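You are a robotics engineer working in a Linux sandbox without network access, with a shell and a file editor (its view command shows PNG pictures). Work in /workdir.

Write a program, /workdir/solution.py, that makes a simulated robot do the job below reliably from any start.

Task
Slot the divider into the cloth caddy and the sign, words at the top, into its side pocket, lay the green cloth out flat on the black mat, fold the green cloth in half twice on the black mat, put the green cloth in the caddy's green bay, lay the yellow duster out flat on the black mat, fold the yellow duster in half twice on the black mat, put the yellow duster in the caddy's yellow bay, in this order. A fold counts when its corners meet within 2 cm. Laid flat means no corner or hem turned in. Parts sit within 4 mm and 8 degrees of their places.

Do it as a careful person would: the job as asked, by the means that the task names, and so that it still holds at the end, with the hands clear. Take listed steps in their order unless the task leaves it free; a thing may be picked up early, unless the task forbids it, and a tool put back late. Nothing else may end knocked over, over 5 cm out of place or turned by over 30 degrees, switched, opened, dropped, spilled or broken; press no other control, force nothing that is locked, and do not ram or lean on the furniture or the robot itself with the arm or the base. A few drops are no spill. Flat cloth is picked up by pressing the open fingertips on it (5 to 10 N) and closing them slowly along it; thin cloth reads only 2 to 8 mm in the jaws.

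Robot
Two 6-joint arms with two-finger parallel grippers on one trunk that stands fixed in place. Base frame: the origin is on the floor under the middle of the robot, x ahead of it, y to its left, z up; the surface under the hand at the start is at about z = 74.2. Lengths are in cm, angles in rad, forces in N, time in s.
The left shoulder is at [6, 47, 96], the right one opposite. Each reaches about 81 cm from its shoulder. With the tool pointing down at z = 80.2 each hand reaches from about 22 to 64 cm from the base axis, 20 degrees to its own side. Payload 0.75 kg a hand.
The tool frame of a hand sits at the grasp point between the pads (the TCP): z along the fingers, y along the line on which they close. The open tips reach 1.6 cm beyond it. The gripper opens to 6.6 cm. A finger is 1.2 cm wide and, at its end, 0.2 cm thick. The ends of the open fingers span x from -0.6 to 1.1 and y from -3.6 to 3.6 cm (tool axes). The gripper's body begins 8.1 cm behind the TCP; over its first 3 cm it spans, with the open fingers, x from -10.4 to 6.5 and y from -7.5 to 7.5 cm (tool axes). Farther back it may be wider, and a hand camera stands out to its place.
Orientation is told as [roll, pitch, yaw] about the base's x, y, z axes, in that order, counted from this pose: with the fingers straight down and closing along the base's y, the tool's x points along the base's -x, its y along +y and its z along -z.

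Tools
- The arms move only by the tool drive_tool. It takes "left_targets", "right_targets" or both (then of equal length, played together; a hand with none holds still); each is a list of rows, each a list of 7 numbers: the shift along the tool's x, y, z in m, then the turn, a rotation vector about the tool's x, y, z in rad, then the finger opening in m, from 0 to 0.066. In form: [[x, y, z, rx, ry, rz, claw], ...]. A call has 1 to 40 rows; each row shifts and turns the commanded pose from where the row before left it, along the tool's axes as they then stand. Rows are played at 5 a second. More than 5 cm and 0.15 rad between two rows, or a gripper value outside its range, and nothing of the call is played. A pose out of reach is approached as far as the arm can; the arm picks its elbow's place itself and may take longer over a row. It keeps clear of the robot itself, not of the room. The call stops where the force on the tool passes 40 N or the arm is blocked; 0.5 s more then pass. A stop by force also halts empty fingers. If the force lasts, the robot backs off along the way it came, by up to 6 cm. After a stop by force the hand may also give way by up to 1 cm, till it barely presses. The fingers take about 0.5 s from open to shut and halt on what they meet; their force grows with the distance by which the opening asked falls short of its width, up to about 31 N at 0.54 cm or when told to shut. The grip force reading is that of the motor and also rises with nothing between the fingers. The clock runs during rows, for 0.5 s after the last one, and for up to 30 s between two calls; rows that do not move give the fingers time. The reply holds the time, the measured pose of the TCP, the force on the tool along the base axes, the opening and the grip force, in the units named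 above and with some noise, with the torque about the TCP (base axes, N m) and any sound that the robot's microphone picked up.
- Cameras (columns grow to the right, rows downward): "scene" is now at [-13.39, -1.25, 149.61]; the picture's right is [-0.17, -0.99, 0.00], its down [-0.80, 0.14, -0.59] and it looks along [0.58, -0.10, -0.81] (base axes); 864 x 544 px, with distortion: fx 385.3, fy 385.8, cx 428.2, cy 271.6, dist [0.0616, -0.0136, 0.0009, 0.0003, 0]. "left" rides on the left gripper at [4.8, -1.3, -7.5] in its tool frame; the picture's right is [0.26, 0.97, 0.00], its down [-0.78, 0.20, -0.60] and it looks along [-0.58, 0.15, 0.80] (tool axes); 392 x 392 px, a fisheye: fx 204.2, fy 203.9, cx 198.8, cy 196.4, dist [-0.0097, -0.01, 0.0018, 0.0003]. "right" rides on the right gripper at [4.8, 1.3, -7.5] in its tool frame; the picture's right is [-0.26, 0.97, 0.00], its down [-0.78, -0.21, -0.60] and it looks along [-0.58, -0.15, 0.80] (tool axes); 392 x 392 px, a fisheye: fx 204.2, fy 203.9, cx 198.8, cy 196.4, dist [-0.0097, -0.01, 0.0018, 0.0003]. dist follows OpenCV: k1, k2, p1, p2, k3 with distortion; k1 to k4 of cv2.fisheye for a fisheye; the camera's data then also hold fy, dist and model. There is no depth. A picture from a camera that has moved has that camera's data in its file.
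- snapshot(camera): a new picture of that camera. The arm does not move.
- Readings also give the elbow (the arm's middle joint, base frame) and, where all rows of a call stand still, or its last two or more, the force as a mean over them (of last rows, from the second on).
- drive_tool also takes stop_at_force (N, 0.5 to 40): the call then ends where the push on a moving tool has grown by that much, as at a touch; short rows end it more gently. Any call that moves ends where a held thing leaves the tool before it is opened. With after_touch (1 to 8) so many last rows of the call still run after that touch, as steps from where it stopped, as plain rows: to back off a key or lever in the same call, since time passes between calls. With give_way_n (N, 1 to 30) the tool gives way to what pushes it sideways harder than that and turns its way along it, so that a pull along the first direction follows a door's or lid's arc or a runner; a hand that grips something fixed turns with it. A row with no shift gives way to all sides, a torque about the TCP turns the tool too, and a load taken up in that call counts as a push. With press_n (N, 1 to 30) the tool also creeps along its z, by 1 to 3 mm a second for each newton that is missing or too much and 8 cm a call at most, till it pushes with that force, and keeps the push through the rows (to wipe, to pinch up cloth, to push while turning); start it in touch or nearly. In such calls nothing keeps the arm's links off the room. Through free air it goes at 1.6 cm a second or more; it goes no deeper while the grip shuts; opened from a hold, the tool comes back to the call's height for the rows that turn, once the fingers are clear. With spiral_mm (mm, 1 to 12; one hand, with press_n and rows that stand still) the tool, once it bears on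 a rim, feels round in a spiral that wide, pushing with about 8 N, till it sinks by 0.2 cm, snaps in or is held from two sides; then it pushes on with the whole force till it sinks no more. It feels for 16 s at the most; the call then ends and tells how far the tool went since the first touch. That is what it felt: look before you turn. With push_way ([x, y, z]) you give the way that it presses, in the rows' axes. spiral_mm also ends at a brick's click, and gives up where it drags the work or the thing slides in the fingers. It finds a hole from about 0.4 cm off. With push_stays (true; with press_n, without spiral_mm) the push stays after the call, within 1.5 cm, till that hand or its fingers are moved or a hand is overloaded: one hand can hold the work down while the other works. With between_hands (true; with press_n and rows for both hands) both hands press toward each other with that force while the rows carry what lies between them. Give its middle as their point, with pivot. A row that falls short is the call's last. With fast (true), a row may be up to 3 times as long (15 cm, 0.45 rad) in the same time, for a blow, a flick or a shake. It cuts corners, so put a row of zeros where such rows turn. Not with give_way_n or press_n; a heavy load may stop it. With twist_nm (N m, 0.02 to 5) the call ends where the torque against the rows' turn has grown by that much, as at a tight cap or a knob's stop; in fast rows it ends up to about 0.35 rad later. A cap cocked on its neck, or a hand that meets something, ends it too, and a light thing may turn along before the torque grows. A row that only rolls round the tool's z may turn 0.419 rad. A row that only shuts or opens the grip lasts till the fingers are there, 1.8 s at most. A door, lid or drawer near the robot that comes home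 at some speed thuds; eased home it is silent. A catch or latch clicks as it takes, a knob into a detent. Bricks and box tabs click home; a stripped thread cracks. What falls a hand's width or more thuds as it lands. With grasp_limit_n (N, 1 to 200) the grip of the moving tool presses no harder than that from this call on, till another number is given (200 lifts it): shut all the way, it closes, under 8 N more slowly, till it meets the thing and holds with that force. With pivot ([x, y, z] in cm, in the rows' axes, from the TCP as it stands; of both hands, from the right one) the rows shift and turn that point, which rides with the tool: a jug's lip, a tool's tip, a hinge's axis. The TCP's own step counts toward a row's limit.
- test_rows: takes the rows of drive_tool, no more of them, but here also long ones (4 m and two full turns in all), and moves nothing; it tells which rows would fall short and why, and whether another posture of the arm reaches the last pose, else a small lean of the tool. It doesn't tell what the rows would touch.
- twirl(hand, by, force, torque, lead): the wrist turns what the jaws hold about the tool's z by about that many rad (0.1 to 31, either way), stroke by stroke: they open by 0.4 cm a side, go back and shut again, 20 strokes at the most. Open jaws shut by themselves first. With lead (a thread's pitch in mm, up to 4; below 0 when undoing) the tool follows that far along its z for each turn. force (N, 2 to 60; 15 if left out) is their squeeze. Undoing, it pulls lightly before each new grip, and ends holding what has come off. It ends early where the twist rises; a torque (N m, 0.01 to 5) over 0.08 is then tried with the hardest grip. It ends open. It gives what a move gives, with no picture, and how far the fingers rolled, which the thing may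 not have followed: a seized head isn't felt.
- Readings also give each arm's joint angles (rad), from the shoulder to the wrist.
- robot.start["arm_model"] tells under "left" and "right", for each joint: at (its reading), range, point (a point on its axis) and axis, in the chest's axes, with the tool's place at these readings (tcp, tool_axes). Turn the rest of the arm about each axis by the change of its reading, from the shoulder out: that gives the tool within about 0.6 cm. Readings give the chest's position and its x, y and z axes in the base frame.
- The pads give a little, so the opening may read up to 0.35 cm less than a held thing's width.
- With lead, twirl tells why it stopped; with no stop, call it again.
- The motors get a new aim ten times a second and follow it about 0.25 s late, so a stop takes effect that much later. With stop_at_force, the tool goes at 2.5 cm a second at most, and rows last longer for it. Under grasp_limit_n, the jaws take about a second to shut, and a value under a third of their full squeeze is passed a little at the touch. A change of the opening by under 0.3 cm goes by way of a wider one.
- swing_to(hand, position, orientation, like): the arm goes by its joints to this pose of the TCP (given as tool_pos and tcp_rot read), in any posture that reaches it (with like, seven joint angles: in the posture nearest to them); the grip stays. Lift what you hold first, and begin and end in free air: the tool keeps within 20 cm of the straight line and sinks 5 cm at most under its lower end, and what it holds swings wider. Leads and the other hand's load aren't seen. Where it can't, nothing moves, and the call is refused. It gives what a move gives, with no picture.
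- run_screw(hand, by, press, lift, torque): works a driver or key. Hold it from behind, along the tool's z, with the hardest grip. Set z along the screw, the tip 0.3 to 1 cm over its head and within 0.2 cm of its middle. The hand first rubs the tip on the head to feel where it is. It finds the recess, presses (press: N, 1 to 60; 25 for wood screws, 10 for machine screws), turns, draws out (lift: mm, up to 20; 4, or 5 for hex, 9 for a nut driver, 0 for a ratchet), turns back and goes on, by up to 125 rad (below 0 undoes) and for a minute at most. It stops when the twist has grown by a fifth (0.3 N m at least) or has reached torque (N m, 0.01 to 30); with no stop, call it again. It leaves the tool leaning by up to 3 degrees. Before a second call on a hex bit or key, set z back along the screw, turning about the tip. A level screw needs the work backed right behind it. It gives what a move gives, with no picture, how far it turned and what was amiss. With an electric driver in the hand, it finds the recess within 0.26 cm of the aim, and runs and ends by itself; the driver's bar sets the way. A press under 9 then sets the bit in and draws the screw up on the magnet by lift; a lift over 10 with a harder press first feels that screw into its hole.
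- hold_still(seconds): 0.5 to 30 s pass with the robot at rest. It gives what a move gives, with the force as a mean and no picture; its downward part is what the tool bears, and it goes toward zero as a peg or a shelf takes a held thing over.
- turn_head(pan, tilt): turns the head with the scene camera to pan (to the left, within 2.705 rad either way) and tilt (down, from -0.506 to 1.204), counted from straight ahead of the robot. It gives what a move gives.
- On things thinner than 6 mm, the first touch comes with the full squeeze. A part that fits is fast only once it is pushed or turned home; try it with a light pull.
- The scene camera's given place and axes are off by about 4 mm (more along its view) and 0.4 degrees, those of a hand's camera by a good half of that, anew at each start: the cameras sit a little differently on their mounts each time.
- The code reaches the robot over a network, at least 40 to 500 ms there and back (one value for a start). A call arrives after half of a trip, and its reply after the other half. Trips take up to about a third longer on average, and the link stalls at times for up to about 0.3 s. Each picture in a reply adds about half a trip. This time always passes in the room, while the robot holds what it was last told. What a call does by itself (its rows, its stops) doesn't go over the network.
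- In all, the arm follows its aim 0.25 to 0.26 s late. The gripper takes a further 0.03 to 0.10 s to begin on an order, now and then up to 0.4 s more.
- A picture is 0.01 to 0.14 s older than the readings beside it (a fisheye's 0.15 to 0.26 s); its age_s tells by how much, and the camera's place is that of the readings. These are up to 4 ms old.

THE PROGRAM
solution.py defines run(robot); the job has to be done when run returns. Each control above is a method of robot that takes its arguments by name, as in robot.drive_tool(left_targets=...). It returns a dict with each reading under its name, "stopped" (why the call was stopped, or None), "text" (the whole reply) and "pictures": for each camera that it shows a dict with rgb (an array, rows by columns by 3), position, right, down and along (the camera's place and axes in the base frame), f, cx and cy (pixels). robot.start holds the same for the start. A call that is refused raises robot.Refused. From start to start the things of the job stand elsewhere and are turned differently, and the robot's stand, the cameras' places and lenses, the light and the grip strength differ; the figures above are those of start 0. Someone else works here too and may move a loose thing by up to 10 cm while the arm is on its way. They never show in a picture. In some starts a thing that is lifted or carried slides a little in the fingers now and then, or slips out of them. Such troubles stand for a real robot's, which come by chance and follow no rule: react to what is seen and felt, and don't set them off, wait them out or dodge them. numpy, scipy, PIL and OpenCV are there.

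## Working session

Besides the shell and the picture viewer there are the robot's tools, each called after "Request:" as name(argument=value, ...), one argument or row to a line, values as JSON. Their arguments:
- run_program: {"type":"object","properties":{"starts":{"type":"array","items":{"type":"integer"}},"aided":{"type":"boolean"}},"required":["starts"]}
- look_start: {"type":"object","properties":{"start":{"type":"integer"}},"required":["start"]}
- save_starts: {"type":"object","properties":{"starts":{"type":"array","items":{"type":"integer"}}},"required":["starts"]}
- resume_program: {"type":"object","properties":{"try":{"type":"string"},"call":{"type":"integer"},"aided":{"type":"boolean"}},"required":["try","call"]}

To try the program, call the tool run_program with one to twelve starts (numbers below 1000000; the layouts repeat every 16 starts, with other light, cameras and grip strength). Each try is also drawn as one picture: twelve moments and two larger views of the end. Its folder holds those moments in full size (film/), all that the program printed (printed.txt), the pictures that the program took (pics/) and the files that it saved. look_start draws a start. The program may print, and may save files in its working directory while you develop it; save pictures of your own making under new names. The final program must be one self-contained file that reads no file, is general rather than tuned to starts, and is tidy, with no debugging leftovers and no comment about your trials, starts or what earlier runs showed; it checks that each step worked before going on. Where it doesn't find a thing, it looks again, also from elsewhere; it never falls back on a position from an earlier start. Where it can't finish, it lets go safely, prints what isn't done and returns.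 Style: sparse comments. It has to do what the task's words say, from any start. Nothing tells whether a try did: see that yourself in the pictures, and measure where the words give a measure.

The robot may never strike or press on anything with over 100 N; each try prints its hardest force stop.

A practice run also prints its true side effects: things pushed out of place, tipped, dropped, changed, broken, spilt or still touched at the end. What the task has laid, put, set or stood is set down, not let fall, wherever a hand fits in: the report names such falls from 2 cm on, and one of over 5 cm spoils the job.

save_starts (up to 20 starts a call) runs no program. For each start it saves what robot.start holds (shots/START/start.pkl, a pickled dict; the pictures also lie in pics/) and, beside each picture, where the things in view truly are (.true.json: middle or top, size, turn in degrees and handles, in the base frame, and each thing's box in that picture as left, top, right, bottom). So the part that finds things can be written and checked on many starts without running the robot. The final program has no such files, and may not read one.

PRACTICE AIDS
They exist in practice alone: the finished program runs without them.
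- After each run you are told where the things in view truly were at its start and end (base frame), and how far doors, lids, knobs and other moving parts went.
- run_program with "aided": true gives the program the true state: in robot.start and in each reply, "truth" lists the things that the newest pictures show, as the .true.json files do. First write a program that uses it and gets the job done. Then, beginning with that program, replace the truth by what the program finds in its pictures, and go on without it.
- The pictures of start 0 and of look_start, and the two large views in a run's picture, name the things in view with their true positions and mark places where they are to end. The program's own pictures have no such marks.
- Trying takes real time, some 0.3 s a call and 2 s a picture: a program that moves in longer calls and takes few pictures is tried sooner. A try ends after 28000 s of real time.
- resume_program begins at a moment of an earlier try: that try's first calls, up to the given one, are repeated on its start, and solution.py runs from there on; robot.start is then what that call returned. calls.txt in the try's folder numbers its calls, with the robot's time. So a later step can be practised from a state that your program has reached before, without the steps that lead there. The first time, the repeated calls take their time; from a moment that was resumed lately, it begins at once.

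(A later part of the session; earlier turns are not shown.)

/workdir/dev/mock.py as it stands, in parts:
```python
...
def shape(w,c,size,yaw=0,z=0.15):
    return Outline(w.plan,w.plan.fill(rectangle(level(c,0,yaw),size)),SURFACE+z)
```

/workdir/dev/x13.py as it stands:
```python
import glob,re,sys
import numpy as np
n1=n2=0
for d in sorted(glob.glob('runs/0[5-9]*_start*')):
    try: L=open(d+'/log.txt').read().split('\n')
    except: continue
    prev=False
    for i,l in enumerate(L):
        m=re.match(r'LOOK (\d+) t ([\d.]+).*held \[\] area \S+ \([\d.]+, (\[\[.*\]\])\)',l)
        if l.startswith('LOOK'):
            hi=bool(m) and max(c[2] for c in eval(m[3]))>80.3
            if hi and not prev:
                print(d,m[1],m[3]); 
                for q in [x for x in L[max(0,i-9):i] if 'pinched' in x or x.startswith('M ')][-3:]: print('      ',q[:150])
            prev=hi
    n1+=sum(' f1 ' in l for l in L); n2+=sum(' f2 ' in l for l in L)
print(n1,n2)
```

View /workdir/v/a.png

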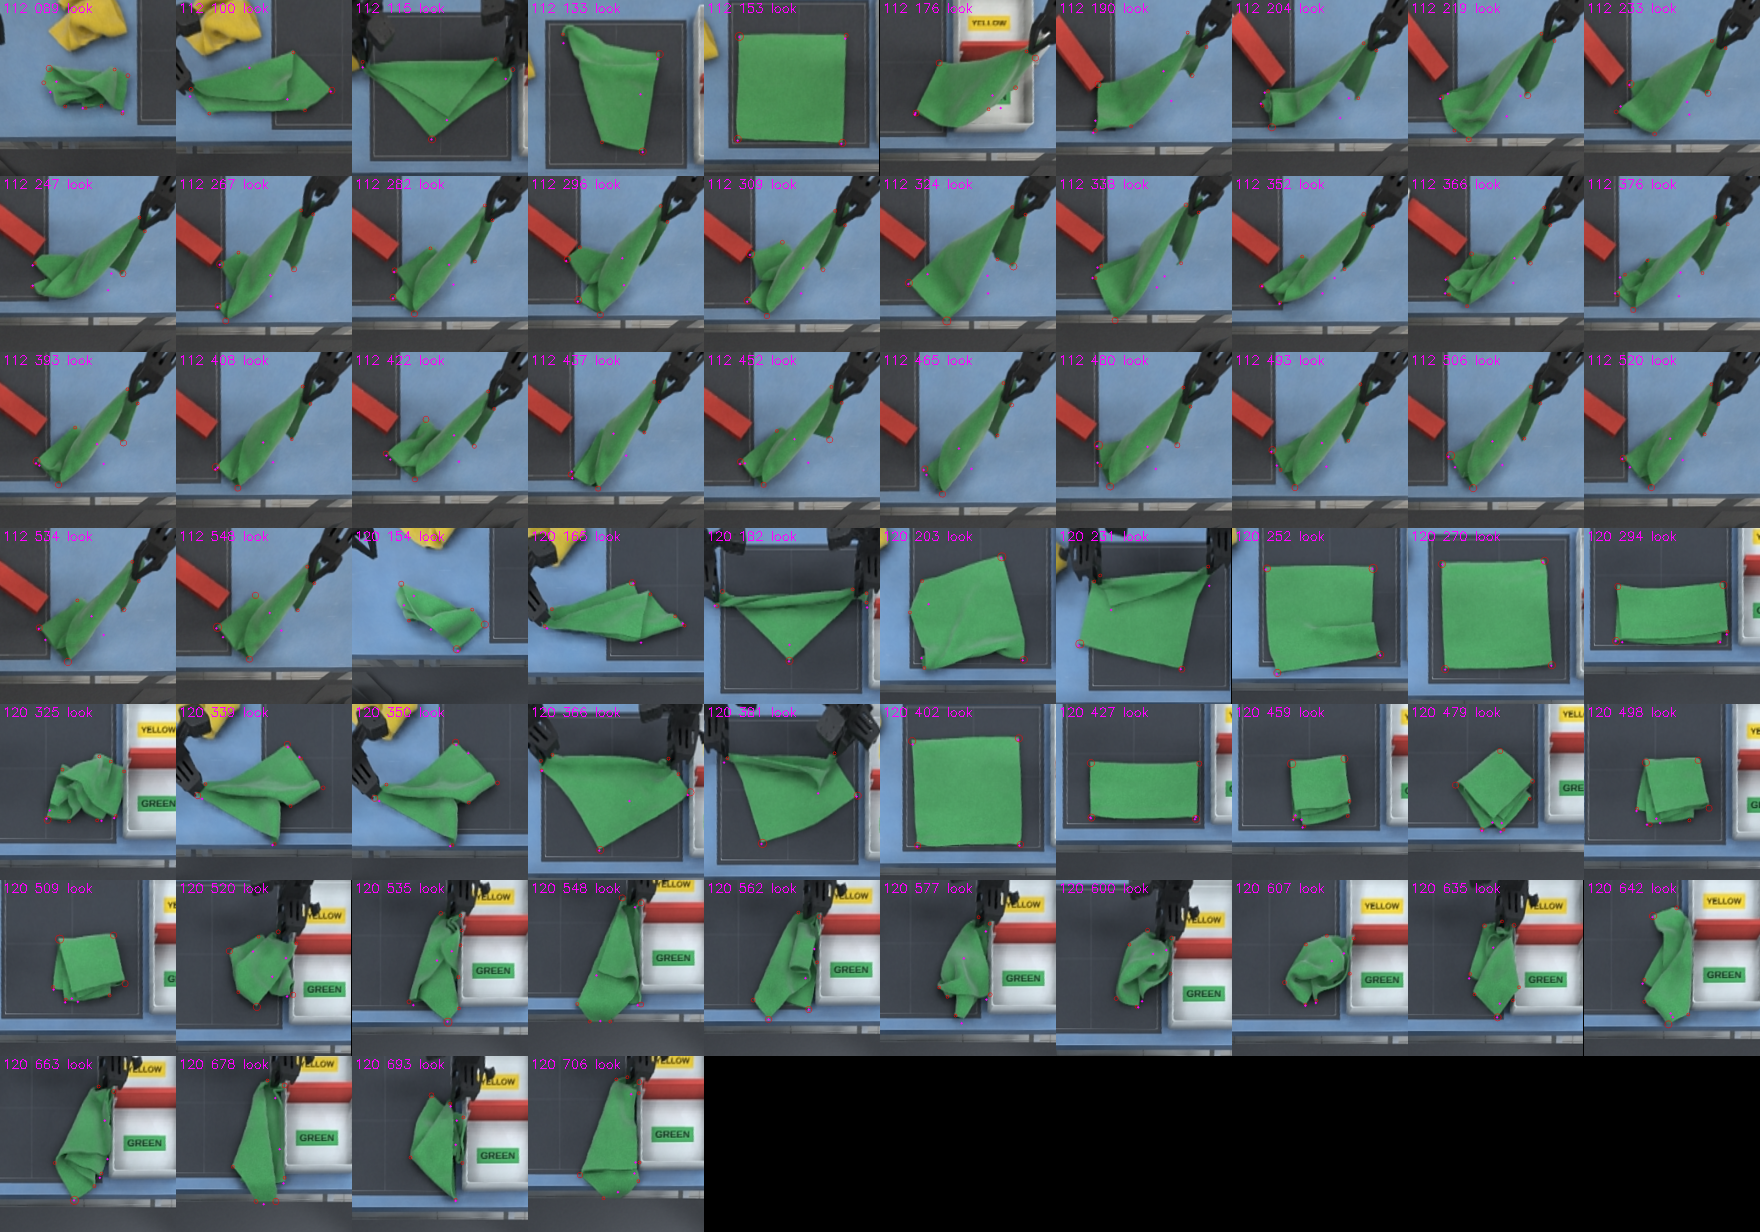

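```bash
cd /workdir && python dev/x13.py | tail -50
```

```text
runs/050_start77 237 [[31.9, 22.0, 74.3], [51.0, 28.2, 74.1], [29.1, 35.6, 82.6], [35.4, 33.1, 82.5]]
          pinched left 0.48 at [35.77 12.38] [-0.05  0.18  0.24] [ 0.4  0.  12.4] 409.6
          pinched right 0.27 at [33.17  9.48] [0.13 0.08 0.55] [ 0.   0.8 11.3] 439.8
runs/088_start107 625 [[31.3, 23.2, 74.1], [30.7, 23.6, 74.1], [28.5, 25.0, 74.1], [38.1, 37.7, 93.6]]
       M   AGAIN
          pinched left 0.48 at [30.61 -5.83] [0.62 0.25 0.38] [ 0.   1.4 12.5] 1088.6
       M   mishap 621 the cloth slipped
runs/089_start112 176 [[34.1, -16.7, 75.6], [34.5, -16.9, 74.9], [39.1, -37.0, 81.8], [35.8, -39.1, 81.3]]
       M   short [0.58 0.38 1.22 0.8 ]
          pinched left 0.4 at [43.03  7.06] [-0.14 -0.11  0.1 ] [-0.7 -1.1 12.8] 307.8
          pinched right 0.34 at [ 42.34 -16.74] [-0.44 -0.34  0.28] [ 0.3  1.3 10.6] 307.8
runs/089_start114 471 [[27.7, 26.4, 74.1], [30.5, 33.0, 77.8], [37.2, 29.9, 87.3], [30.7, 29.7, 74.1]]
       M   mishap 465 the cloth is not where it was seen
       M   mishap 467 the cloth slipped
runs/089_start114 487 [[34.1, 40.8, 74.1], [36.3, 37.5, 76.8], [30.9, 31.7, 86.6], [41.4, 25.6, 74.1]]
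       M   mishap 467 the cloth slipped
          pinched left 0.45 at [29.27 29.16] [ 0.18 -0.05  0.28] [ 1.6 -0.7 11.8] 1025.8
runs/089_start114 520 [[32.9, 17.7, 74.6], [29.0, 30.6, 77.5], [32.9, 28.7, 87.1], [41.5, 25.5, 74.3]]
       M   mishap 501 the cloth is not where it was seen
          pinched left 0.87 at [40.25 37.25] [-0.36 -0.27 -0.51] [ 0.9 -0.1 12.8] 1097.2
runs/089_start116 483 [[37.2, 21.2, 74.3], [37.1, 21.7, 74.5], [36.7, 37.2, 81.5], [39.9, 36.3, 81.5]]
       M   short [1.   0.88 0.85 0.47]
          pinched left 0.23 at [43.89  6.22] [-0.08 -0.02  0.24] [ 2.9 -3.5 12.5] 1108.1
          pinched right 0.21 at [ 42.   -17.02] [ 0.29 -0.02  0.23] [-0.4  0.  12.1] 1108.1
runs/089_start119 177 [[38.0, -35.5, 94.5], [54.4, -34.4, 74.7], [49.7, -9.7, 74.5], [25.6, -23.2, 74.3]]
          pinched left 0.4 at [53.16  8.84] [-0.37 -0.81  0.41] [-3.6  3.6 11.9] 284.8
          pinched right 0.23 at [ 56.13 -15.8 ] [-0.5   0.74  0.64] [-3.6 -0.6 14.7] 284.8
runs/089_start123 159 [[35.8, -40.4, 82.0], [34.1, -40.0, 81.4], [36.0, -16.9, 75.6], [36.3, -17.3, 74.5]]
       M   short [0.9  0.8  0.55 0.35]
          pinched left 0.38 at [44.6   6.55] [-0.35  0.01  0.35] [-1.9 -0.2 13. ] 339.4
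          pinched right 0.73 at [ 44.6 -17.3] [-0.08  0.01  0.3 ] [-1.8  0.  11.6] 339.4
132 151
```

```bash
cd /workdir && awk '/^LOOK 509/,0' runs/089_start120/log.txt | cut -c1-200 | head -90
```

```text
LOOK 509 t 861.8 wall 1473 held ['left'] area 0.34 (0.32, [[32.7, -3.0, 75.5], [33.5, -1.4, 76.2], [35.8, 3.3, 74.5], [32.5, 0.2, 75.4]])
     [((34.1, -11.3), 153, 0.0), ((37.2, -15.3), 96, 0.6), ((49.8, -12.3), 105, 0.58), ((48.7, 1.9), 95, 0.86), ((36.3, 3.5), 115, 0.09), ((32.9, 0.3), 135, 0.0)]
   locate right [-0.48  0.3 ] [0.05 0.03] 54 0.02 1297
   pinched right 0.25 at [ 33.91 -11.09] [0.11 0.02 0.99] [ 2.4  2.7 13.9] 873.4
   spread 42.6 hem False leading [-0.85 -1.  ] middle 3.0
LOOK 520 t 883.6 wall 1516 held ['left', 'right'] area 0.3 (0.29, [[41.9, -17.3, 74.5], [48.5, -12.3, 74.5], [36.8, -21.2, 74.3], [46.8, -21.0, 79.4]])
     [((37.0, -22.7), 99, 0.37), ((50.4, -23.5), 79, 0.11), ((53.5, -18.7), 86, 0.19), ((52.2, -13.6), 158, 0.0), ((48.5, -6.0), 99, 0.54), ((37.6, -8.3), 145, 0.0), ((33.7, -13.1), 89, 0.8)]
   locate right [-0.9   0.66] [0.01 0.03] 87 0.05 1281
   pinched right 0.62 at [36.8  -9.15] [ 0.5  -0.3   0.62] [ 0.6 -0.6 13.7] 900.7
   span 38.3 39.0
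   spread 38.4 hem False leading [-0.9 -1. ] middle 0.5
LOOK 535 t 912.1 wall 1568 held ['left', 'right'] area 0.32 (0.32, [[43.8, -20.3, 78.0], [29.6, -10.2, 77.4], [25.3, -19.1, 74.3], [41.3, -16.3, 79.3]])
     [((28.6, -21.9), 139, 0.01), ((36.7, -21.7), 174, 0.0), ((45.1, -22.4), 164, 0.0), ((49.0, -22.7), 174, 0.0), ((52.9, -22.3), 76, 0.08), ((53.4, -17.2), 115, 0.17), ((30.3, -8.8), 75, 0.27), ((24
   locate right [0.06 0.06] [-0.03  0.23] 102 0.028 1304
   pinched right 0.39 at [ 28.03 -15.1 ] [ 0.65 -0.18  0.35] [ 4.3  0.  12.9] 926.8
   spread 41.5 hem False leading [-0.94 -1.  ] middle 2.0
LOOK 548 t 937.2 wall 1611 held ['left', 'right'] area 0.44 (0.41, [[22.1, -12.0, 69.7], [34.1, -11.0, 75.8], [51.9, -21.0, 78.4], [26.3, -21.8, 75.6]])
     [((21.8, -14.4), 137, 0.01), ((26.2, -22.5), 90, 0.41), ((52.8, -22.4), 100, 0.51), ((54.0, -17.6), 97, 0.65), ((26.4, -5.8), 120, 0.17), ((21.8, -9.0), 124, 0.1)]
   locate right [-0.36  0.  ] [-0.1   0.04] 78 0.007 1310
   pinched right 0.48 at [30.97 -7.79] [-0.13 -0.19  0.57] [-1.3 -1.1 16.9] 954.4
   spread 37.6 hem False leading [-0.97 -1.  ] middle 0.5
LOOK 562 t 966.4 wall 1660 held ['left', 'right'] area 0.38 (0.36, [[44.1, -21.4, 78.5], [28.2, -20.0, 74.7], [25.6, -9.5, 74.3], [36.4, -19.1, 77.2]])
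     [((28.0, -19.9), 93, 0.57), ((40.3, -22.0), 179, 0.0), ((52.2, -22.5), 93, 0.2), ((53.3, -17.1), 112, 0.06), ((30.5, -5.3), 114, 0.21), ((25.3, -9.4), 80, 0.66)]
   locate right [0.   0.12] [-0.1  0.1] 68 0.025 1281
   pinched right 0.39 at [29.21 -6.21] [ 0.68 -0.47  0.54] [ 2.5 -1.3 11.7] 981.8
   span 35.7 36.2
   span 37.7 38.2
   spread 37.6 hem False leading [-0.99 -1.  ] middle 0.5
LOOK 577 t 994.3 wall 1710 held ['left', 'right'] area 0.3 (0.3, [[43.8, -15.6, 74.5], [33.0, -21.4, 76.6], [50.9, -21.3, 78.3], [26.9, -14.9, 76.7]])
     [((34.2, -22.2), 114, 0.26), ((52.7, -22.2), 106, 0.04), ((54.4, -19.2), 123, 0.0), ((35.9, -8.9), 126, 0.03), ((33.6, -11.0), 168, 0.0), ((28.7, -13.3), 70, 0.05)]
   locate right [-0.48  0.24] [-0.01  0.07] 97 0.045 1293
   pinched right 0.84 at [ 32.7  -13.33] [ 0.07 -0.22  0.87] [-0.6 -1.3 14. ] 1010.5
   pinched right 0.9 at [ 32.7  -13.33] [-0.08  0.37  1.02] [1.3 0.3 8.6] 1032.1
   spread 39.2 hem False leading [-1. -1.] middle 1.0
LOOK 600 t 1043.7 wall 1835 held ['left', 'right'] area 0.25 (0.24, [[36.7, -14.9, 75.1], [49.0, -17.8, 74.3], [35.1, -13.9, 74.5], [50.0, -21.2, 79.4]])
     [((43.6, -22.2), 139, 0.01), ((52.9, -22.6), 66, 0.18), ((54.9, -16.2), 108, 0.29), ((51.3, -11.4), 145, 0.0), ((37.1, -8.0), 113, 0.18), ((35.0, -13.3), 115, 0.13)]
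   locate right [-2.34  1.98] [-0.01  0.01] 47 0.213 1276
M   mishap 604 the cloth is not where it was seen
LOOK 607 t 1055.1 wall 1854 held ['left'] area 0.27 (0.25, [[32.6, -13.7, 74.8], [43.6, -17.9, 74.4], [31.9, -11.0, 74.5], [45.5, -21.1, 79.7]])
     [((32.9, -13.7), 179, 0.0), ((39.9, -22.5), 138, 0.01), ((49.1, -23.6), 70, 0.15), ((49.8, -16.5), 152, 0.0), ((47.6, -11.0), 143, 0.0), ((37.6, -5.3), 115, 0.21), ((31.9, -10.9), 120, 0.01)]
   locate right [-0.18  0.18] [-0.04  0.06] 75 0.027 1272
   pinched right 0.69 at [35.21 -7.15] [ 0.39 -0.58  0.3 ] [ 3.5  1.5 13.8] 1069.3
   pinched right 0.83 at [35.21 -7.15] [0.09 0.22 0.58] [4.2 3.2 9.2] 1087.3
   span 32.6 33.1
   span 34.6 35.1
   span 36.6 37.1
   span 38.6 39.1
   spread 38.5 hem False leading [-1. -1.] middle 0.5
LOOK 635 t 1101.7 wall 1955 held ['left', 'right'] area 0.29 (0.27, [[28.8, -18.3, 74.5], [39.0, -11.0, 75.2], [47.0, -17.3, 79.0], [32.3, -19.0, 74.5]])
     [((28.5, -18.3), 82, 0.67), ((32.9, -22.3), 170, 0.0), ((36.4, -23.9), 144, 0.0), ((52.6, -22.6), 70, 0.25), ((53.6, -19.4), 149, 0.0), ((52.5, -14.8), 117, 0.22), ((39.9, -11.1), 134, 0.0), ((34
   locate right [-2.64  1.62] [-0.04  0.21] 105 0.139 1280
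M   mishap 639 the cloth is not where it was seen
LOOK 642 t 1113.9 wall 1981 held ['left'] area 0.36 (0.35, [[27.6, -17.6, 74.4], [36.4, -9.8, 75.2], [53.7, -12.3, 74.5], [28.6, -17.0, 74.5]])
     [((28.1, -21.5), 127, 0.07), ((56.0, -18.5), 114, 0.22), ((53.8, -12.2), 91, 0.76), ((37.1, -10.1), 129, 0.01), ((31.3, -10.0), 98, 0.12), ((25.4, -16.3), 100, 0.75)]
   locate right [-0.12  0.36] [-0.05  0.19] 96 0.021 1286
   pinched right 0.67 at [ 29.27 -13.06] [ 0.59 -0.08  0.54] [ 1.  -0.8 10.2] 1130.9
   pinched right 0.49 at [ 29.27 -13.06] [ 0.41 -0.08  1.03] [ 1.9 -0.3  7.8] 1152.7
   spread 38.5 hem False leading [-0.98 -1.  ] middle 0.5
LOOK 663 t 1163.3 wall 2091 held ['left', 'right'] area 0.36 (0.35, [[44.5, -20.6, 76.8], [29.6, -19.4, 75.4], [23.6, -12.6, 74.5], [34.5, -21.4, 77.3]])
     [((27.1, -17.8), 150, 0.0), ((30.4, -19.7), 177, 0.0), ((51.8, -22.8), 103, 0.18), ((53.1, -19.0), 130, 0.0), ((33.2, -7.4), 131, 0.03), ((23.4, -12.5), 90, 0.84)]
   locate right [-1.56  1.86] [0.01 0.08] 92 0.059 1282
   pinched right 0.46 at [27.65 -9.96] [ 0.32 -0.08  0.23] [ 0.3 -1.4 12.3] 1184.6
   span 39.5 40.0
   spread 39.4 hem False leading [-0.95 -1.  ] middle 1.0
LOOK 678 t 1196.1 wall 2157 held ['left', 'right'] area 0.39 (0.38, [[21.3, -17.2, 71.6], [26.7, -22.3, 75.5], [49.0, -20.2, 78.1], [35.6, -21.3, 74.8]])
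     [((21.8, -20.2), 93, 0.58), ((27.9, -22.5), 135, 0.0), ((52.1, -22.4), 95, 0.34), ((53.4, -18.0), 130, 0.02), ((30.8, -8.9), 122, 0.12), ((21.8, -15.0), 120, 0.17)]
   locate right [0.   0.24] [0.06 0.15] 103 0.022 1300
   pinched right 0.28 at [ 26.68 -22.09] [-0.05  0.04  0.56] [-0.1 -0.7 10.8] 1215.1
   spread 49.0 hem False leading [-0.91  1.  ] middle 6.0
LOOK 693 t 1226.5 wall 2219 held ['left', 'right'] area 0.32 (0.31, [[26.8, -20.0, 75.0], [51.5, -18.8, 75.3], [41.5, -20.0, 81.7], [47.8, -20.3, 74.5]])
     [((26.9, -19.9), 48, 0.02), ((36.5, -21.7), 141, 0.0), ((48.4, -21.9), 141, 0.0), ((52.0, -18.4), 109, 0.01), ((54.1, -13.6), 75, 0.41), ((37.9, -8.0), 125, 0.07)]
   locate right [-0.72  0.06] [-0.01  0.09] 124 0.028 1265
   pinched right 0.64 at [ 29.91 -15.93] [ 0.61 -0.39  0.51] [ 2.1 -1.7 12. ] 1245.2
   spread 51.7 hem False leading [-0.86 -1.  ] middle 7.5
LOOK 706 t 1256.1 wall 2285 held ['left', 'right'] area 0.43 (0.39, [[49.1, -20.2, 76.7], [31.3, -21.4, 74.9], [23.6, -16.8, 69.2], [28.5, -21.1, 76.1]])
     [((26.2, -22.0), 140, 0.0), ((31.1, -22.2), 179, 0.0), ((49.1, -22.1), 179, 0.0), ((52.1, -22.2), 106, 0.35), ((53.3, -19.0), 142, 0.0), ((52.8, -16.2), 122, 0.08), ((27.8, -6.6), 106, 0.35), ((2
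Traceback (most recent call last):
  File "solution.py", line 2117, in run
    try: fn(ROBOT[0])
         ~~^^^^^^^^^^
  File "solution.py", line 2261, in run
    cloth(h,(GREEN,YELLOW)[k%2])
    ~~~~~^^^^^^^^^^^^^^^^^^^^^^^
  File "solution.py", line 2247, in cloth
    f.work(); P('M DONE',ROBOT[0].time)
    ~~~~~~^^
  File "solution.py", line 2059, in work
    if ROBOT[0].time > X.until: raise Trouble('time')
                                ^^^^^^^^^^^^^^^^^^^^^
<run_path>.Trouble: time
```

```bash
cd /workdir && for r in 088 089; do for d in runs/${r}_*; do echo $d $(grep -E '^LOOK|^M [gy] (f1|f2|stow) ' $d/log.txt | awk '/^LOOK/{h=($8=="[]")?"":"h"; for(i=1;i<=NF;i++) if($i=="area") printf "%s%s ",$(i+1),h; next}{printf "<%s%s> ",$2,$3}'); done; done
```

```text
runs/088_start100 0.23 0.45h 0.47h 1.01 1.01 0.52 <gf1> 0.27 <gf2> <gstow> 0.19 0.33 0.36h 0.56h 0.89 0.89 0.89 0.84 0.51h 0.51h 0.51h 0.51 0.51h 0.48h 0.93 0.93 1.03 1.02 0.52 <gf1> 0.28 <gf2> <gstow> 0.2
runs/088_start101 0.29 0.33h 0.41h 0.56 0.25h 0.25h 0.48h 0.48 0.27h 0.26h 0.27h 0.22h 0.28 0.34h 0.38h 0.85 0.93 0.93 0.94 0.93 0.96 0.96 0.52 <yf1> 0.29 <yf2> <ystow> 0.12 0.17 0.24h 0.26 0.52h 0.53h 0.95 0.49
runs/088_start102 0.23 0.44h 0.45h 0.38h 0.45 0.59h 0.59h 0.62 1.0 0.53 <gf1> 0.29 <gf2> <gstow> 0.27 0.32 0.32 0.45h 0.49h 1.0 0.57 <gf1> 0.41h 0.55 0.51h 0.38h 0.54 0.57 0.58 0.48h 0.56h 1.01 1.01 0.58 <gf1> 0.46h 0.58 0.45h
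runs/088_start103 0.29 0.4h 0.49h 0.92 0.95 0.51 <yf1> 0.3 <yf2> <ystow> 0.17 0.17 0.17 0.17 0.17 0.19 0.33h 0.47h 0.84 0.94 0.94 0.51 <yf1> 0.27 <yf2> <ystow> 0.24 0.16 0.2h 0.21 0.36h 0.53h 0.92 0.92 0.95
runs/088_start104 0.23 0.42h 0.57h 0.98 0.55 <gf1> 0.55 0.43h 0.56h 0.61 0.47h 0.51h 1.0h 0.99 0.95 <gf1> 0.96 0.55 <gf1> 0.58 0.48h 0.56h 1.0 0.55 <gf1> 0.31 <gf2> <gstow> 0.22 0.37 0.52h 0.51h 0.99 0.54
runs/088_start105 0.3 0.37h 0.45h 0.95 0.96 0.5 <yf1> 0.27 <yf2> 0.27 <yf2> <ystow> 0.16 0.15 0.22 0.37h 0.43 0.31h 0.63h 0.58h 0.65 0.87h 0.93 0.93 0.49
runs/088_start106 0.22 0.38h 0.42h 0.86 1.01 0.55 <gf1> 0.3 <gf2> 0.29 <gf2> 0.29 <gf2> 0.29 <gf2> 0.37h 0.57 0.99 0.99 0.56 <gf1> 0.28 <gf2> <gstow> 0.27 0.34 0.55h 0.51h 1.0 1.0 0.56 <gf1> 0.58 0.33h 0.49h 1.0 1.0 0.57 <gf1> 0.58 0.51h 0.43h
runs/088_start107 0.3 0.41h 0.47h 0.88 0.83h 0.96 0.96 0.5 <yf1> 0.27 <yf2> <ystow> 0.24 0.23 0.2 0.32h 0.38 0.36h 0.48 0.94 0.94 0.49 <yf1> 0.28 <yf2> 0.27 <yf2> 0.27 <yf2> 0.27 <yf2> 0.39 0.33h 0.34h 0.23h 0.34h 0.39 0.36h
runs/088_start108 0.23 0.51h 0.5h 1.01 0.56 <gf1> 0.44h 0.56 0.43h 0.41h 0.8h 1.0 1.0 0.54 <gf1> 0.29 <gf2> <gstow> 0.2 0.32 0.51h 0.49h 0.57h 0.94 0.46h 0.48h 0.5 1.0 0.56 <gf1> 0.4h 0.7h 0.99 0.58 <gf1> 0.58 0.51h 0.53h 0.56
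runs/088_start109 0.34 0.38h 0.49h 0.88 0.86 0.88 0.88h 0.47h 0.69 0.75h 0.46h 0.81h 0.71 0.32h 0.43h 0.48 0.38h 0.51h 0.48h 0.64h 0.71h 0.66 0.36h 0.44h 0.77
runs/088_start110 0.24 0.54h 0.55h 0.99 0.55 <gf1> 0.3 <gf2> <gstow> 0.37 0.35 0.67h 0.47h 0.97 1.0 0.56 <gf1> 0.57 0.46h 0.52h 0.57h 0.37h 0.73h 0.98 0.56 <gf1> 0.57 0.58h 0.47h 0.97 0.56 <gf1> 0.57 0.99 0.99
runs/088_start111 0.3 0.34h 0.38h 0.57h 0.7h 0.85 0.92 0.94 0.95 0.69 <yf1> 0.35h 0.36h 0.39 0.35 0.27 0.25 0.3 0.2 0.29h 0.27h 0.38 0.4h 0.34h 0.29 0.33 0.26 0.27
runs/089_start112 0.24 0.49h 0.58h 0.61 1.0 0.38 <gf1> 0.36 0.31 0.39 0.39 0.35 0.35 0.32 0.37 0.35 0.48 0.37 0.3 0.29 0.3 0.3 0.29 0.3 0.28 0.29 0.27 0.3 0.29 0.28 0.29 0.29 0.29
runs/089_start113 0.25 0.55h 0.52h 0.53 0.99 0.52 <gf1> 0.29 <gf2> 0.28 <gf2> 0.29 <gf2> <gstow> 0.3 0.43h 0.48h 0.43 0.36h 0.51h 0.43h 0.9 0.95 0.49 <yf1> 0.27 <yf2> 0.26 <yf2> 0.29 <yf2> <ystow> 0.29 0.27 0.33h 0.42h 0.56 1.0 0.52 <gf1> 0.28 <gf2> 0.3 <gf2> 0.31
runs/089_start114 0.24 0.49h 0.52h 0.45h 0.74h 0.8h 0.75h 0.72 0.98 0.52 <gf1> 0.28 <gf2> 0.32 <gf2> 0.32 <gf2> 0.42h 0.52h 1.01 0.52 <gf1> 0.29 <gf2> <gstow> 0.3 0.44h 0.44h 0.3 0.22h 0.27 0.29 0.29 0.28 0.29h 0.32 0.33h 0.35h 0.31h 0.49h
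runs/089_start115 0.22 0.42h 0.51h 0.68h 0.96h 1.01 0.52 <gf1> 0.28 <gf2> <gstow> 0.3 0.4h 0.5 0.58 0.66 0.37h 0.35 0.54h 0.49h 0.42h 0.46 0.46h 0.48h 0.51 0.48h 0.56h 0.95 0.96 0.5 <yf1> 0.26 <yf2> <ystow> 0.3 0.31 0.48h 0.58h 0.99 0.52 <gf1> 0.29
runs/089_start116 0.23 0.38h 0.44h 0.87 1.02 0.52 <gf1> 0.29 <gf2> 0.31 <gf2> 0.4h 0.47 0.39h 0.71 1.01 0.52 <gf1> 0.29 <gf2> 0.29 <gf2> <gstow> 0.3 0.38h 0.45h 0.51h 0.83 0.96 0.96 0.39 <yf1> 0.41 0.33h 0.34 0.4h
runs/089_start117 0.23 0.62h 0.61h 0.99 0.99 0.51 <gf1> 0.28 <gf2> 0.29 <gf2> 0.28 <gf2> <gstow> 0.29 0.37h 0.28h 0.39h 0.77 0.8h 0.82h 0.92h 0.96 0.5 <yf1> 0.28 <yf2> 0.25 <yf2> 0.37 0.54h 0.48h 0.41h 0.44 0.22 0.22 0.45h 0.58h 0.97 0.51 <yf1> 0.27 <yf2> 0.26
runs/089_start118 0.23 0.37h 0.45h 1.01 0.53 <gf1> 0.29 <gf2> <gstow> 0.3 0.5h 0.45h 0.8 0.97 0.97 0.5 <yf1> 0.26 <yf2> <ystow> 0.27 0.26 0.26 0.33h 0.49 0.99 0.52 <gf1> 0.3 <gf2> 0.44h 0.5h 0.8h 1.03 0.53 <gf1> 0.42 <gf2> 0.46 0.43 0.43 0.43 0.37 0.56
runs/089_start119 0.24 0.29h 0.45h 0.75h 0.99 0.76 0.33 0.33h 0.35 0.57h 0.54h 0.89 1.01 0.51 <gf1> 0.3 <gf2> 0.3 <gf2> 0.3 <gf2> <gstow> 0.3 0.26h 0.47h 0.78 0.96 0.49 <yf1> 0.28 <yf2> 0.28 <yf2> 0.29 <yf2> <ystow> 0.3 0.32 0.64h 0.46h 0.52h 0.49h 0.51h 0.57
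runs/089_start120 0.23 0.41h 0.43h 0.81 0.8h 0.92 0.98 0.54 <gf1> 0.32 <gf2> 0.48h 0.48h 0.73h 0.64h 1.0 0.52 <gf1> 0.3 <gf2> 0.33 <gf2> 0.33 <gf2> 0.34h 0.3h 0.32h 0.44h 0.38h 0.3h 0.25h 0.27h 0.29h 0.36h 0.36h 0.39h 0.32h 0.43h
runs/089_start121 0.24 0.44h 0.48h 0.43 0.54h 0.47h 0.51h 0.85 1.01 0.52 <gf1> 0.27 <gf2> <gstow> 0.3 0.45h 0.38h 0.84 0.96 0.96 0.5 <yf1> 0.28 <yf2> <ystow> 0.28 0.36 0.53h 0.51h 0.99 0.52 <gf1> 0.28 <gf2> 0.3 <gf2> 0.32 <gf2> 0.52h 0.42h 0.93
runs/089_start122 0.22 0.5h 0.58h 0.69 0.44h 0.43h 0.98 0.98 0.51 <gf1> 0.3 <gf2> 0.31 <gf2> 0.31 <gf2> <gstow> 0.3 0.39h 0.4h 0.49h 0.94 0.94 0.52 <yf1> 0.29 <yf2> 0.28 <yf2> 0.29 <yf2> <ystow> 0.28 0.33 0.36 0.44h 0.59h 1.01 0.52 <gf1> 0.28 <gf2> 0.3 <gf2> 0.29 <gf2> <gstow> 0.15 0.23
runs/089_start123 0.24 0.42h 0.44h 0.81 1.02 0.45 <gf1> 0.5 0.62 0.36 0.36 0.34 0.47 0.61 0.48 0.4 0.36 0.36 0.47 0.38 0.38 0.5 0.39 0.35 0.36 0.35 0.41 0.37 0.39 0.37 0.39 0.39 0.36
```

```bash
cd /workdir && awk '/^LOOK 498/,/^LOOK 509/' runs/089_start120/log.txt | cut -c1-200; sed -n '499,512p' runs/089_start120/calls.txt | cut -c1-200; ls runs/089_start120/pics | awk -F_ '$1>=498 && $1<=522' | grep png; python - <<'E'
import cv2,glob,numpy as np
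fs=[f for f in sorted(glob.glob('/workdir/runs/089_start120/pics/*.png')) if 498<=int(f.split('/')[-1].split('_')[0])<=520]
ims=[]
for f in fs:
    im=cv2.imread(f); im=cv2.resize(im,(int(im.shape[1]*330/im.shape[0]),330)); cv2.putText(im,f.split('/')[-1],(4,14),0,0.5,(255,0,255),1); ims.append(im)
rows=[];cur=[]
for im in ims:
    if sum(i.shape[1] for i in cur)+im.shape[1]>1900: rows.append(cur);cur=[]
    cur.append(im)
rows.append(cur)
out=np.zeros((330*len(rows),1900,3),np.uint8)
for k,r in enumerate(rows):
    h=np.hstack(r); out[330*k:330*k+330,:h.shape[1]]=h
cv2.imwrite('/workdir/v/a.png',out)
E
```

```text
LOOK 498 t 834.5 wall 1432 held [] area 0.33 (0.32, [[33.9, -2.9, 75.6], [35.1, -1.8, 76.2], [37.0, 3.3, 74.5], [33.5, 0.6, 75.1]])
     [((34.3, -10.3), 142, 0.0), ((37.5, -15.5), 92, 0.58), ((50.0, -12.7), 107, 0.53), ((49.5, 1.0), 100, 0.75), ((37.4, 3.3), 123, 0.03), ((33.2, -0.1), 112, 0.17)]
M g f2 498 t834 XY 6.9 3d 7.0 [-3.5 -2.7  0.6] [-3.1 -6.2  1.1] [-1.9 -5.1  1.7] box [16.5 18.5] at [-12.8   1.3]
   neat 2 16.46 18.53 0.849
   neat 1 16.46 18.53 0.849
M   AGAIN
   square 0.33 [18.53 16.46] [3.44 2.04 2.51 2.65] True
   locate left [0. 0.] [0.14 0.04] 152 0.014 1296
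   pinched left 0.13 at [33.21 -1.61] [ 0.63  0.45 -0.  ] [ 1.5  0.1 10.2] 852.1
LOOK 509 t 861.8 wall 1473 held ['left'] area 0.34 (0.32, [[32.7, -3.0, 75.5], [33.5, -1.4, 76.2], [35.8, 3.3, 74.5], [32.5, 0.2, 75.4]])
499 838.9 s drive_tool
500 839.0 s snapshot
501 840.3 s drive_tool
502 841.2 s drive_tool
503 842.4 s drive_tool
504 843.8 s drive_tool
505 852.1 s drive_tool
506 853.1 s drive_tool
507 857.6 s drive_tool
508 861.8 s drive_tool
509 861.8 s snapshot
510 865.7 s drive_tool
511 865.8 s snapshot
512 867.0 s drive_tool
498_right.png
502_right.png
505_right.png
506_scene.png
509_scene.png
511_scene.png
514_scene.png
516_right.png
518_right.png
521_right.png
```

View /workdir/v/a.png

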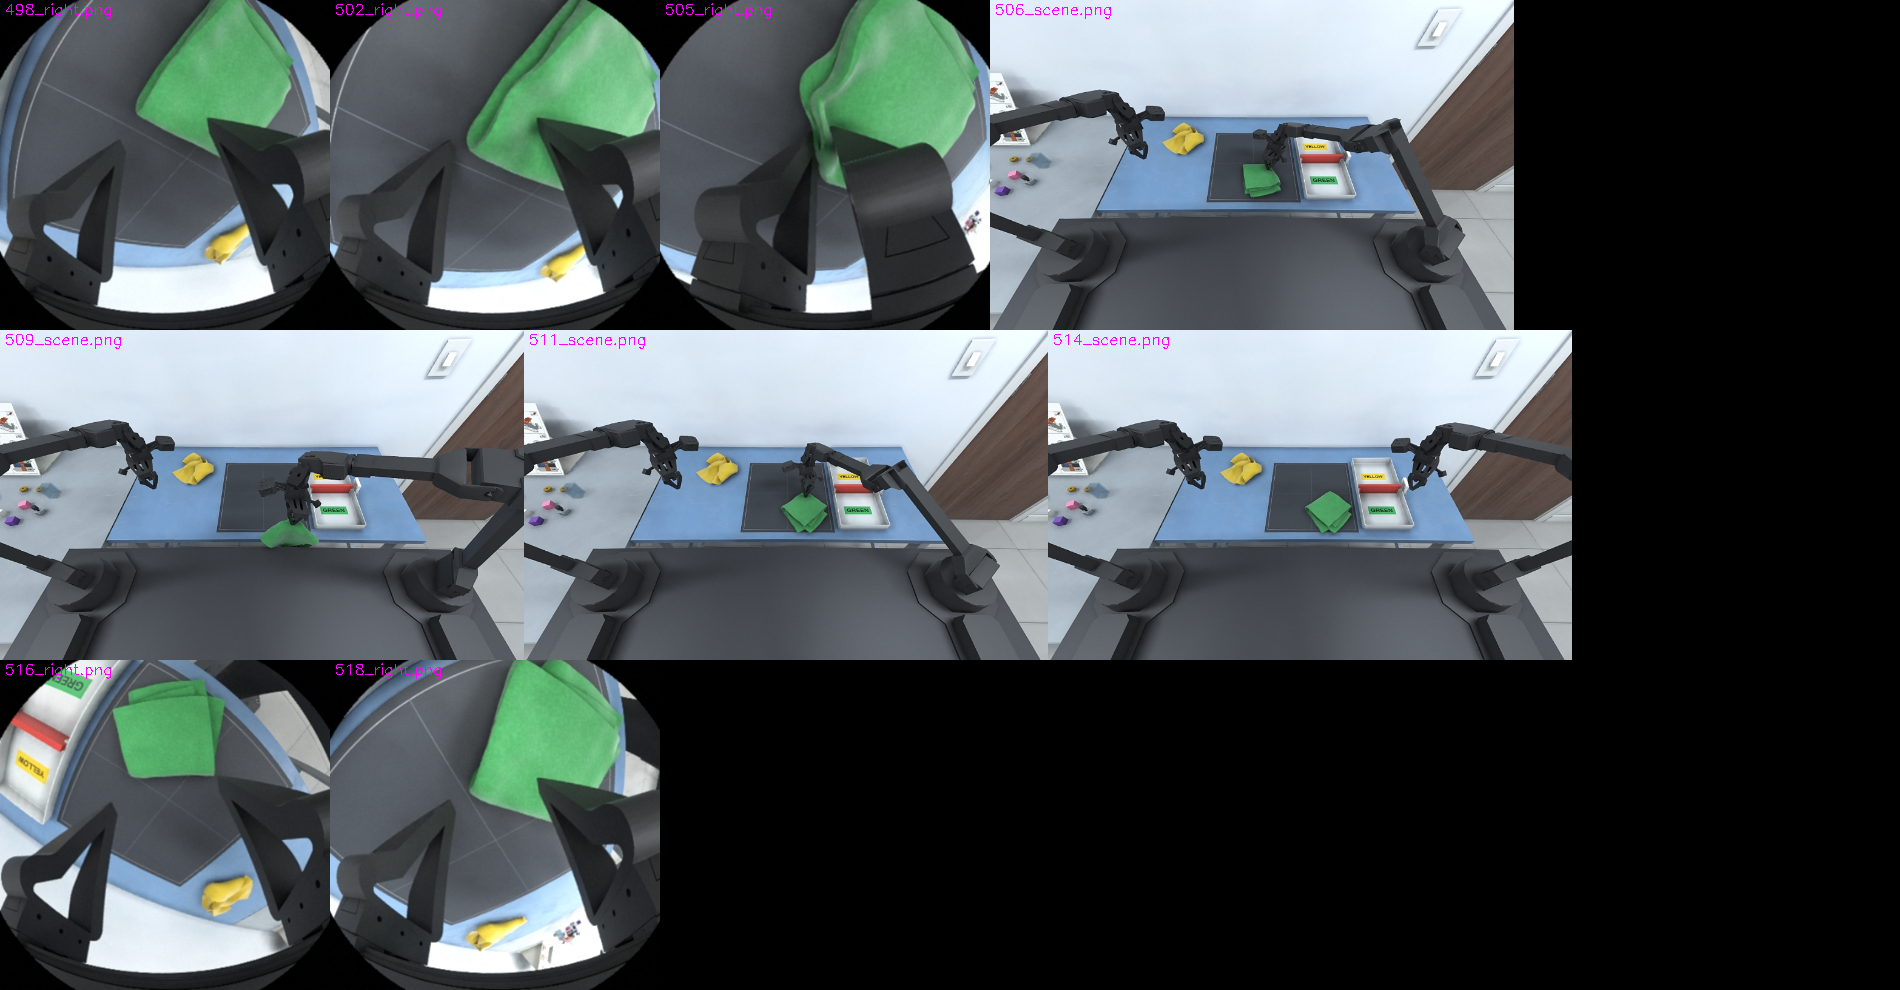

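```bash
cd /workdir && diff <(sed -n '/^class Hands/,/^import pickle/p' runs/086_start86/solution.py) <(sed -n '/^class Hands/,/^import pickle/p' runs/089_start112/solution.py) | cut -c1-220 | head -150; grep '^class X' runs/086_start86/solution.py; tail -12 runs/086_start86/solution.py
```

```text
165c165
<         for _ in range(3):
---
>         for _ in range(6):
303c303
<         self.doubtful, self.stale, self.smoothed, self.crosswise, self.open_corner = [], 0, 0, False, None
---
>         self.doubtful, self.share, self.stale, self.smoothed, self.crosswise = [], 0.0, 0, 0, False
371c371
<             hands.take(again, outline, self.colour, 8.0)
---
>             hands.take(again, outline, self.colour, 8.0 + 2 * (self.share > 0.8))
464c464,465
<         share, hint, self.open_corner, self.smoothed = outline.area / self.side ** 2, self.open_corner, None, 0
---
>         self.share = share = outline.area / self.side ** 2
>         self.smoothed = 0
482,483c483,484
<         pinch = len(hands.missed) < 3 and self.tip_pinch(rig.left, outline, lambda xy: 0.0 if hint is None else -norm(xy - hint))
<         if pinch and (hint is not None or share > 0.4):
---
>         pinch = len(hands.missed) < 3 and self.tip_pinch(rig.left, outline, lambda xy: 0.0)
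>         if pinch and share > 0.4:
499,500c500,502
<                     self.trail(arm)
<                 return
---
>                     return self.trail(arm)
>                 if self.share < 0.6:
>                     return
534c536
<     def release(self, arms, opening=2.4):
---
>     def release(self, arms, under=-UP, opening=2.4):
539c541,542
<             opened = here.shifted(here.axes[:, 1] * np.sign(here.axes[2, 1]) * opening / 2, opening)
---
>             way = here.axes[:, 1] * -np.sign(here.axes[:, 1] @ under)
>             opened = here.shifted(at(way, abs(way[2])) * opening / 2, opening)
547c550
<         share = 0.5 - 2.7 * self.thickness / self.side
---
>         share = 0.5 - (0.3 + 0.7 * self.thickness) / self.side
550c553
<         return self.hands.together(*(self.hands.ridge_pinches(arm, at(end - arm.side * inset * along, SURFACE), -arm.side * along, 16)
---
>         return self.hands.together(*(self.hands.ridge_pinches(arm, at(end - arm.side * inset * along, SURFACE), -arm.side * along, 16, X.open1)
556c559
<         hands.take(pinches, outline, self.colour, exact=True)
---
>         hands.take(pinches, outline, self.colour, X.force1, exact=True)
559d561
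<         way = hands.over_edge(length, spreader.near + length - 0.5, 1.3)
560a563
>         way = hands.over_edge(length, spreader.near + length - 0.4 - 0.17 * middle, 1.3)
573,579c576,585
<         line = hem - X.bias * self.thickness * left_of(along)
<         near, far = (at(line + x * along, SURFACE + self.thickness) for x in (depth[0] + X.inset, depth[1] - X.far))
<         pair = hands.together(hands.ridge_pinches(self.rig.left, near, along, 16, X.opening, (0.45, 0.55, 0.63), [0]),
<                               hands.ridge_pinches(self.rig.right, far, along, 16, X.opening, (0.15, 0.07, 0.0, -0.08, -0.16, -0.24), [0]), 2.5)
<         if not pair:
<             raise Mishap("the cloth is out of reach")
<         return pair
---
>         # the half that ends on top comes out longer, most of all at the hem
>         for inset, short in ((0, 0), (-0.4, 0), (0, -0.4), (-0.4, -0.4), (0.4, -0.5), (-0.8, 0.4), (-0.8, -0.5), (-0.9, 1.0), (0.9, -0.7)):
>             near, far = (at(hem + x * along - (X.bias * self.thickness + aside) * left_of(along), SURFACE + self.thickness)
>                          for x, aside in ((depth[0] + X.inset + inset, X.aside), (depth[1] - X.far - short, 0.0)))
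>             pair = hands.together(hands.ridge_pinches(self.rig.left, near, along, 16, X.opening, (0.45, 0.55, 0.63), [0]),
>                                   hands.ridge_pinches(self.rig.right, far, along, 16, X.opening, (0.15, 0.07, 0.0, -0.08, -0.16, -0.24), [0]), 2.5)
>             if pair:
>                 P('M   cross', inset, short, depth)
>                 return pair
>         raise Mishap("the cloth is out of reach")
588c594
<         stopped = hands.nip(pinches, (X.force, X.farforce))
---
>         stopped = hands.nip(pinches, 6 + 53 * self.thickness)
620,626c626,635
<     def take_spine(self, outline, arm):
<         """One fingertip holds the first fold's edge down while the other slides in under both its halves."""
<         hands, corners = self.hands, self.box(outline, heading(-np.pi / 2))
<         middle, along = corners[:2].mean(0), unit(corners[1] - corners[0])
<         inward, opening, cant = left_of(along), X.bite + 0.9, X.scoop * self.thickness
<         tip = at(middle + inward * (X.bite - opening / 2 * np.cos(cant)), SURFACE + opening / 2 * np.sin(cant))
<         _, pose = next(hands.fitting(arm, tip, angle_of(along), opening, cant), (0, None))
---
>     def take_vertex(self, outline, arm):
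>         """Where the two folds meet, one fingertip holds the cloth down while the other gathers all its layers."""
>         hands, corners = self.hands, cv2.boxPoints(cv2.minAreaRect(outline.points.astype(np.float32)))
>         vertex = max(corners, key=lambda p: p @ self.outward)
>         inward = unit(corners.mean(0) - vertex)
>         rim, opening, cant = outline.rim(vertex, inward), X.vbite + 1.1, X.scoop * self.thickness
>         if rim is None:
>             raise Mishap("the folds do not meet")
>         tip = at(rim + inward * (X.vbite - opening / 2 * np.cos(cant)), SURFACE + opening / 2 * np.sin(cant))
>         _, pose = next(hands.fitting(arm, tip, angle_of(-left_of(inward)), opening, cant), (0, None))
629c638
<         pinch = Pinch(arm, pose, middle, 12)
---
>         pinch = Pinch(arm, pose, rim, 12)
635,639c644,665
<         P('M   spine', arm.width)
<         if arm.width < 2.1 * self.thickness - 0.03:
<             hands.carry({arm: arm.goal.raised(-2.0)}, 6)
<             self.release([arm])
<             raise Mishap("only one half of the cloth was caught")
---
>         P('M   vertex', arm.width, round(norm(rim - vertex), 1))
>         return inward
> 
>     def relay(self, outline, comb):
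>         hands, arm, height = self.hands, self.rig.right, 1.3 + 2 * self.thickness
>         inward, length = self.take_vertex(outline, arm), 19.8 - X.vbite
>         here, my = arm.goal, self.world.mat.pos[1]
>         up = arm.reaching(at(here.tip[:2] + 0.7 * length * inward, SURFACE + length + 4), here.facing, 0.1, 0.0, 0.0)
>         if comb:
>             self.outward = heading(0.0)
>             path = [arm.reaching(np.array([x, max(my - 8, -9), z]), np.pi / 2, 0.1, 0.5 * cant - 0.2 * (x > 45), 0.0)
>                     for x, z, cant in hands.over_edge(length, self.spreader.near + length - 1.5, height)]
>         else:
>             self.outward = heading(-np.pi / 4)
>             frame = level((46, my - 9), SURFACE, np.pi / 4)
>             path = [arm.reaching(frame @ [0, y, z], frame.yaw, 0.1, cant, 0.0) for y, z, cant in (
>                 (length + 4, length + 3, 0.0), (length - 1, length - 2, 0.3), (0.6 * length, 0.58 * length, 0.5), (0.3 * length, 0.25 * length, 0.5), (0, height, X.ecant))]
>         hands.carry({arm: [up, path[0]]}, 10, rest=5)
>         DBG_note(self, 'hang3')
>         hands.carry({arm: path[1:]}, 9, rest=1)
>         DBG_note(self, 'laid3')
>         self.release([arm], under=at(self.outward, 0.0))
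642c668
<         """Draws the cloth over the caddy's rim into its bay, so low that it stays flat."""
---
>         """Draws the cloth over a corner of its bay's rim and down into the bay."""
644,653c670,677
<         self.take_spine(outline, arm)
<         bay = self.world.bay(self.colour)
<         x, y, _ = bay.inverse() @ arm.goal.tip
<         before = min(y - 3, 13.0)
<         swerve = np.clip(np.arctan2(-1.2 * x, y - before), -0.6, 0.6)
<         path = [arm.reaching(bay @ tip, bay.yaw + yaw, 0.1, cant, 0.0) for *tip, yaw, cant in (
<             (0.8 * x, 0.8 * y + 0.2 * before, 0.6 * X.tow, 0.5 * swerve, 0.5), (-0.2 * x, before, X.tow, swerve, 0.5),
<             (-0.15 * x, 7, X.tow, 0.3 * swerve, 0.5), (-0.05 * x, -0.5, max(6, X.tow - 5.5), 0, 0.5), (0, -4.5, 4, 0, 0.4), (0, -6.1, height, 0, 0.3))]
<         P('M   stow', round(x, 1), round(y, 1), 'room', [round(hands.room(arm, p), 1) for p in path])
<         hands.carry({arm: path[:3]}, 8)
---
>         inward, length = self.take_vertex(outline, arm), 19.8 - X.vbite
>         here, bay = arm.goal, self.world.bay(self.colour) @ level((0, 0), 0.0, np.pi / 4)
>         end, top = X.vend + X.vbite, X.top or length + 4
>         path = [arm.reaching(at(here.tip[:2] + 0.03 * top ** 2 * inward, SURFACE + top), here.facing, 0.1, 0.0, 0.0)]
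class X: force=24; opening=6.4; inset=1.5; far=2.0; slk=0.6; sq=200; farforce=24; out=0; scoop=0.9; scforce=5; tow=7.5; scant=0.08; until=9999; once=0; bite=3.2; twice=0; slack=0.4; bias=2.1; limit=0; rows=0; iron=11; short=1.0; smooth=1; accept=2.2; f1=2.2; f2=3.0; looks=14
    f=TOP[0]=Folder(Spreader(h,colour,28.0,0.3 if colour==GREEN else 0.15))
    f.work(); P('M DONE',ROBOT[0].time)
VARY.update(inset=(1.2,2.0),farforce=(15,24),force=(19,24),tow=(7.5,11,14.5),smooth=(0,1))
@guarded
def run(robot):
    rig=Rig(robot); w=World(rig); rig.park(); w.survey(); w.calibrate(); f=Fitter(w); f.place(f.divider); f.place(f.sign)
    h=Hands(w); X.until=1180; X.once=1; X.f2=5; X.looks=30
    for k in range(9):
        n=START//2*5+k
        X.inset=VARY['inset'][n%2]; X.farforce=VARY['farforce'][n//2%2]; X.force=VARY['force'][(n//4+n)%2]; X.tow=VARY['tow'][n%3]; X.smooth=(n//2+n//4)%2
        P('M CYCLE',k,{k:getattr(X,k) for k in VARY})
        cloth(h,(GREEN,YELLOW)[START%2])
```

```bash
cd /workdir && cat runs/08[689]_*/log.txt | grep '   pinched' | awk '{print $3}' | sort -n | uniq -c | head -30 | tr '\n' ';'; echo; cat runs/08[689]_*/log.txt | grep mishap | cut -d' ' -f6- | cut -c1-40 | sort | uniq -c | sort -rn | head; cat runs/08[689]_*/log.txt | grep -E '^   ! ' | sed -E 's/[0-9.-]+/N/g' | cut -c1-130 | sort | uniq -c | sort -rn | head -20
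```

```text
     21 0.0;      1 0.11;      1 0.12;      3 0.13;      1 0.14;      2 0.15;      2 0.16;     17 0.17;     17 0.18;     15 0.19;     18 0.2;     38 0.21;     33 0.22;     25 0.23;     30 0.24;     40 0.25;     17 0.26;     32 0.27;     34 0.28;     26 0.29;     16 0.3;     16 0.31;     15 0.32;     12 0.33;     27 0.34;     15 0.35;     34 0.36;     32 0.37;     11 0.38;     56 0.39;
     54 the cloth slipped
     19 the cloth is not where it was seen
     17 only one half of the cloth was caught
     10 the cloth is out of reach
      4 stopped in row 3 (right hand): the force
      2 stopped in row 13 (left hand): the force
      1 stopped in row 9 (left hand): the force 
      1 stopped in row 8 (right hand): the force
      1 stopped in row 8 (left hand): the force 
      1 stopped in row 7 (right hand): the force
     90    ! N N ['stopped in row N (left hand): the held thing left the tool; the commanded pose is now the measured one']
     77    ! N N ['stopped in row N (right hand): the held thing left the tool; the commanded pose is now the measured one']
     21    ! N N ['stopped in row N (left hand): the force on the tool passed its limit at N N (the readings are from after the stop); the
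     15    ! N N ['stopped in row N (right hand): the force on the tool passed its limit at N N (the readings are from after the stop); th
      8    ! N N ['left hand out of reach, approached as far as the arm can: row N (row N: the arm is stretched; short by N cm and N rad)'
      7    ! N N ['left hand out of reach, approached as far as the arm can: row N (row N: joint N at its end (N is at the shoulder); shor
      4    ! N N ['the right tool went since the first touch: [N, N, N]']
      4    ! N N ['left hand out of reach, approached as far as the arm can: row N (row N: the arm would meet the other arm; short by N cm
      2    ! N N ['stopped in row N (left hand): the arm was blocked; the commanded pose is now the measured one']
      2    ! N N ["left hand out of reach, approached as far as the arm can: row N (row N: the arm would meet the robot's body; short by N
      1    ! N N ['right hand out of reach, approached as far as the arm can: row N (row N: the arm is stretched; short by N cm and N rad)
      1    ! N N ['right hand out of reach, approached as far as the arm can: row N (row N: joint N at its end (N is at the shoulder); sho
      1    ! N N ['heard: thud']
```

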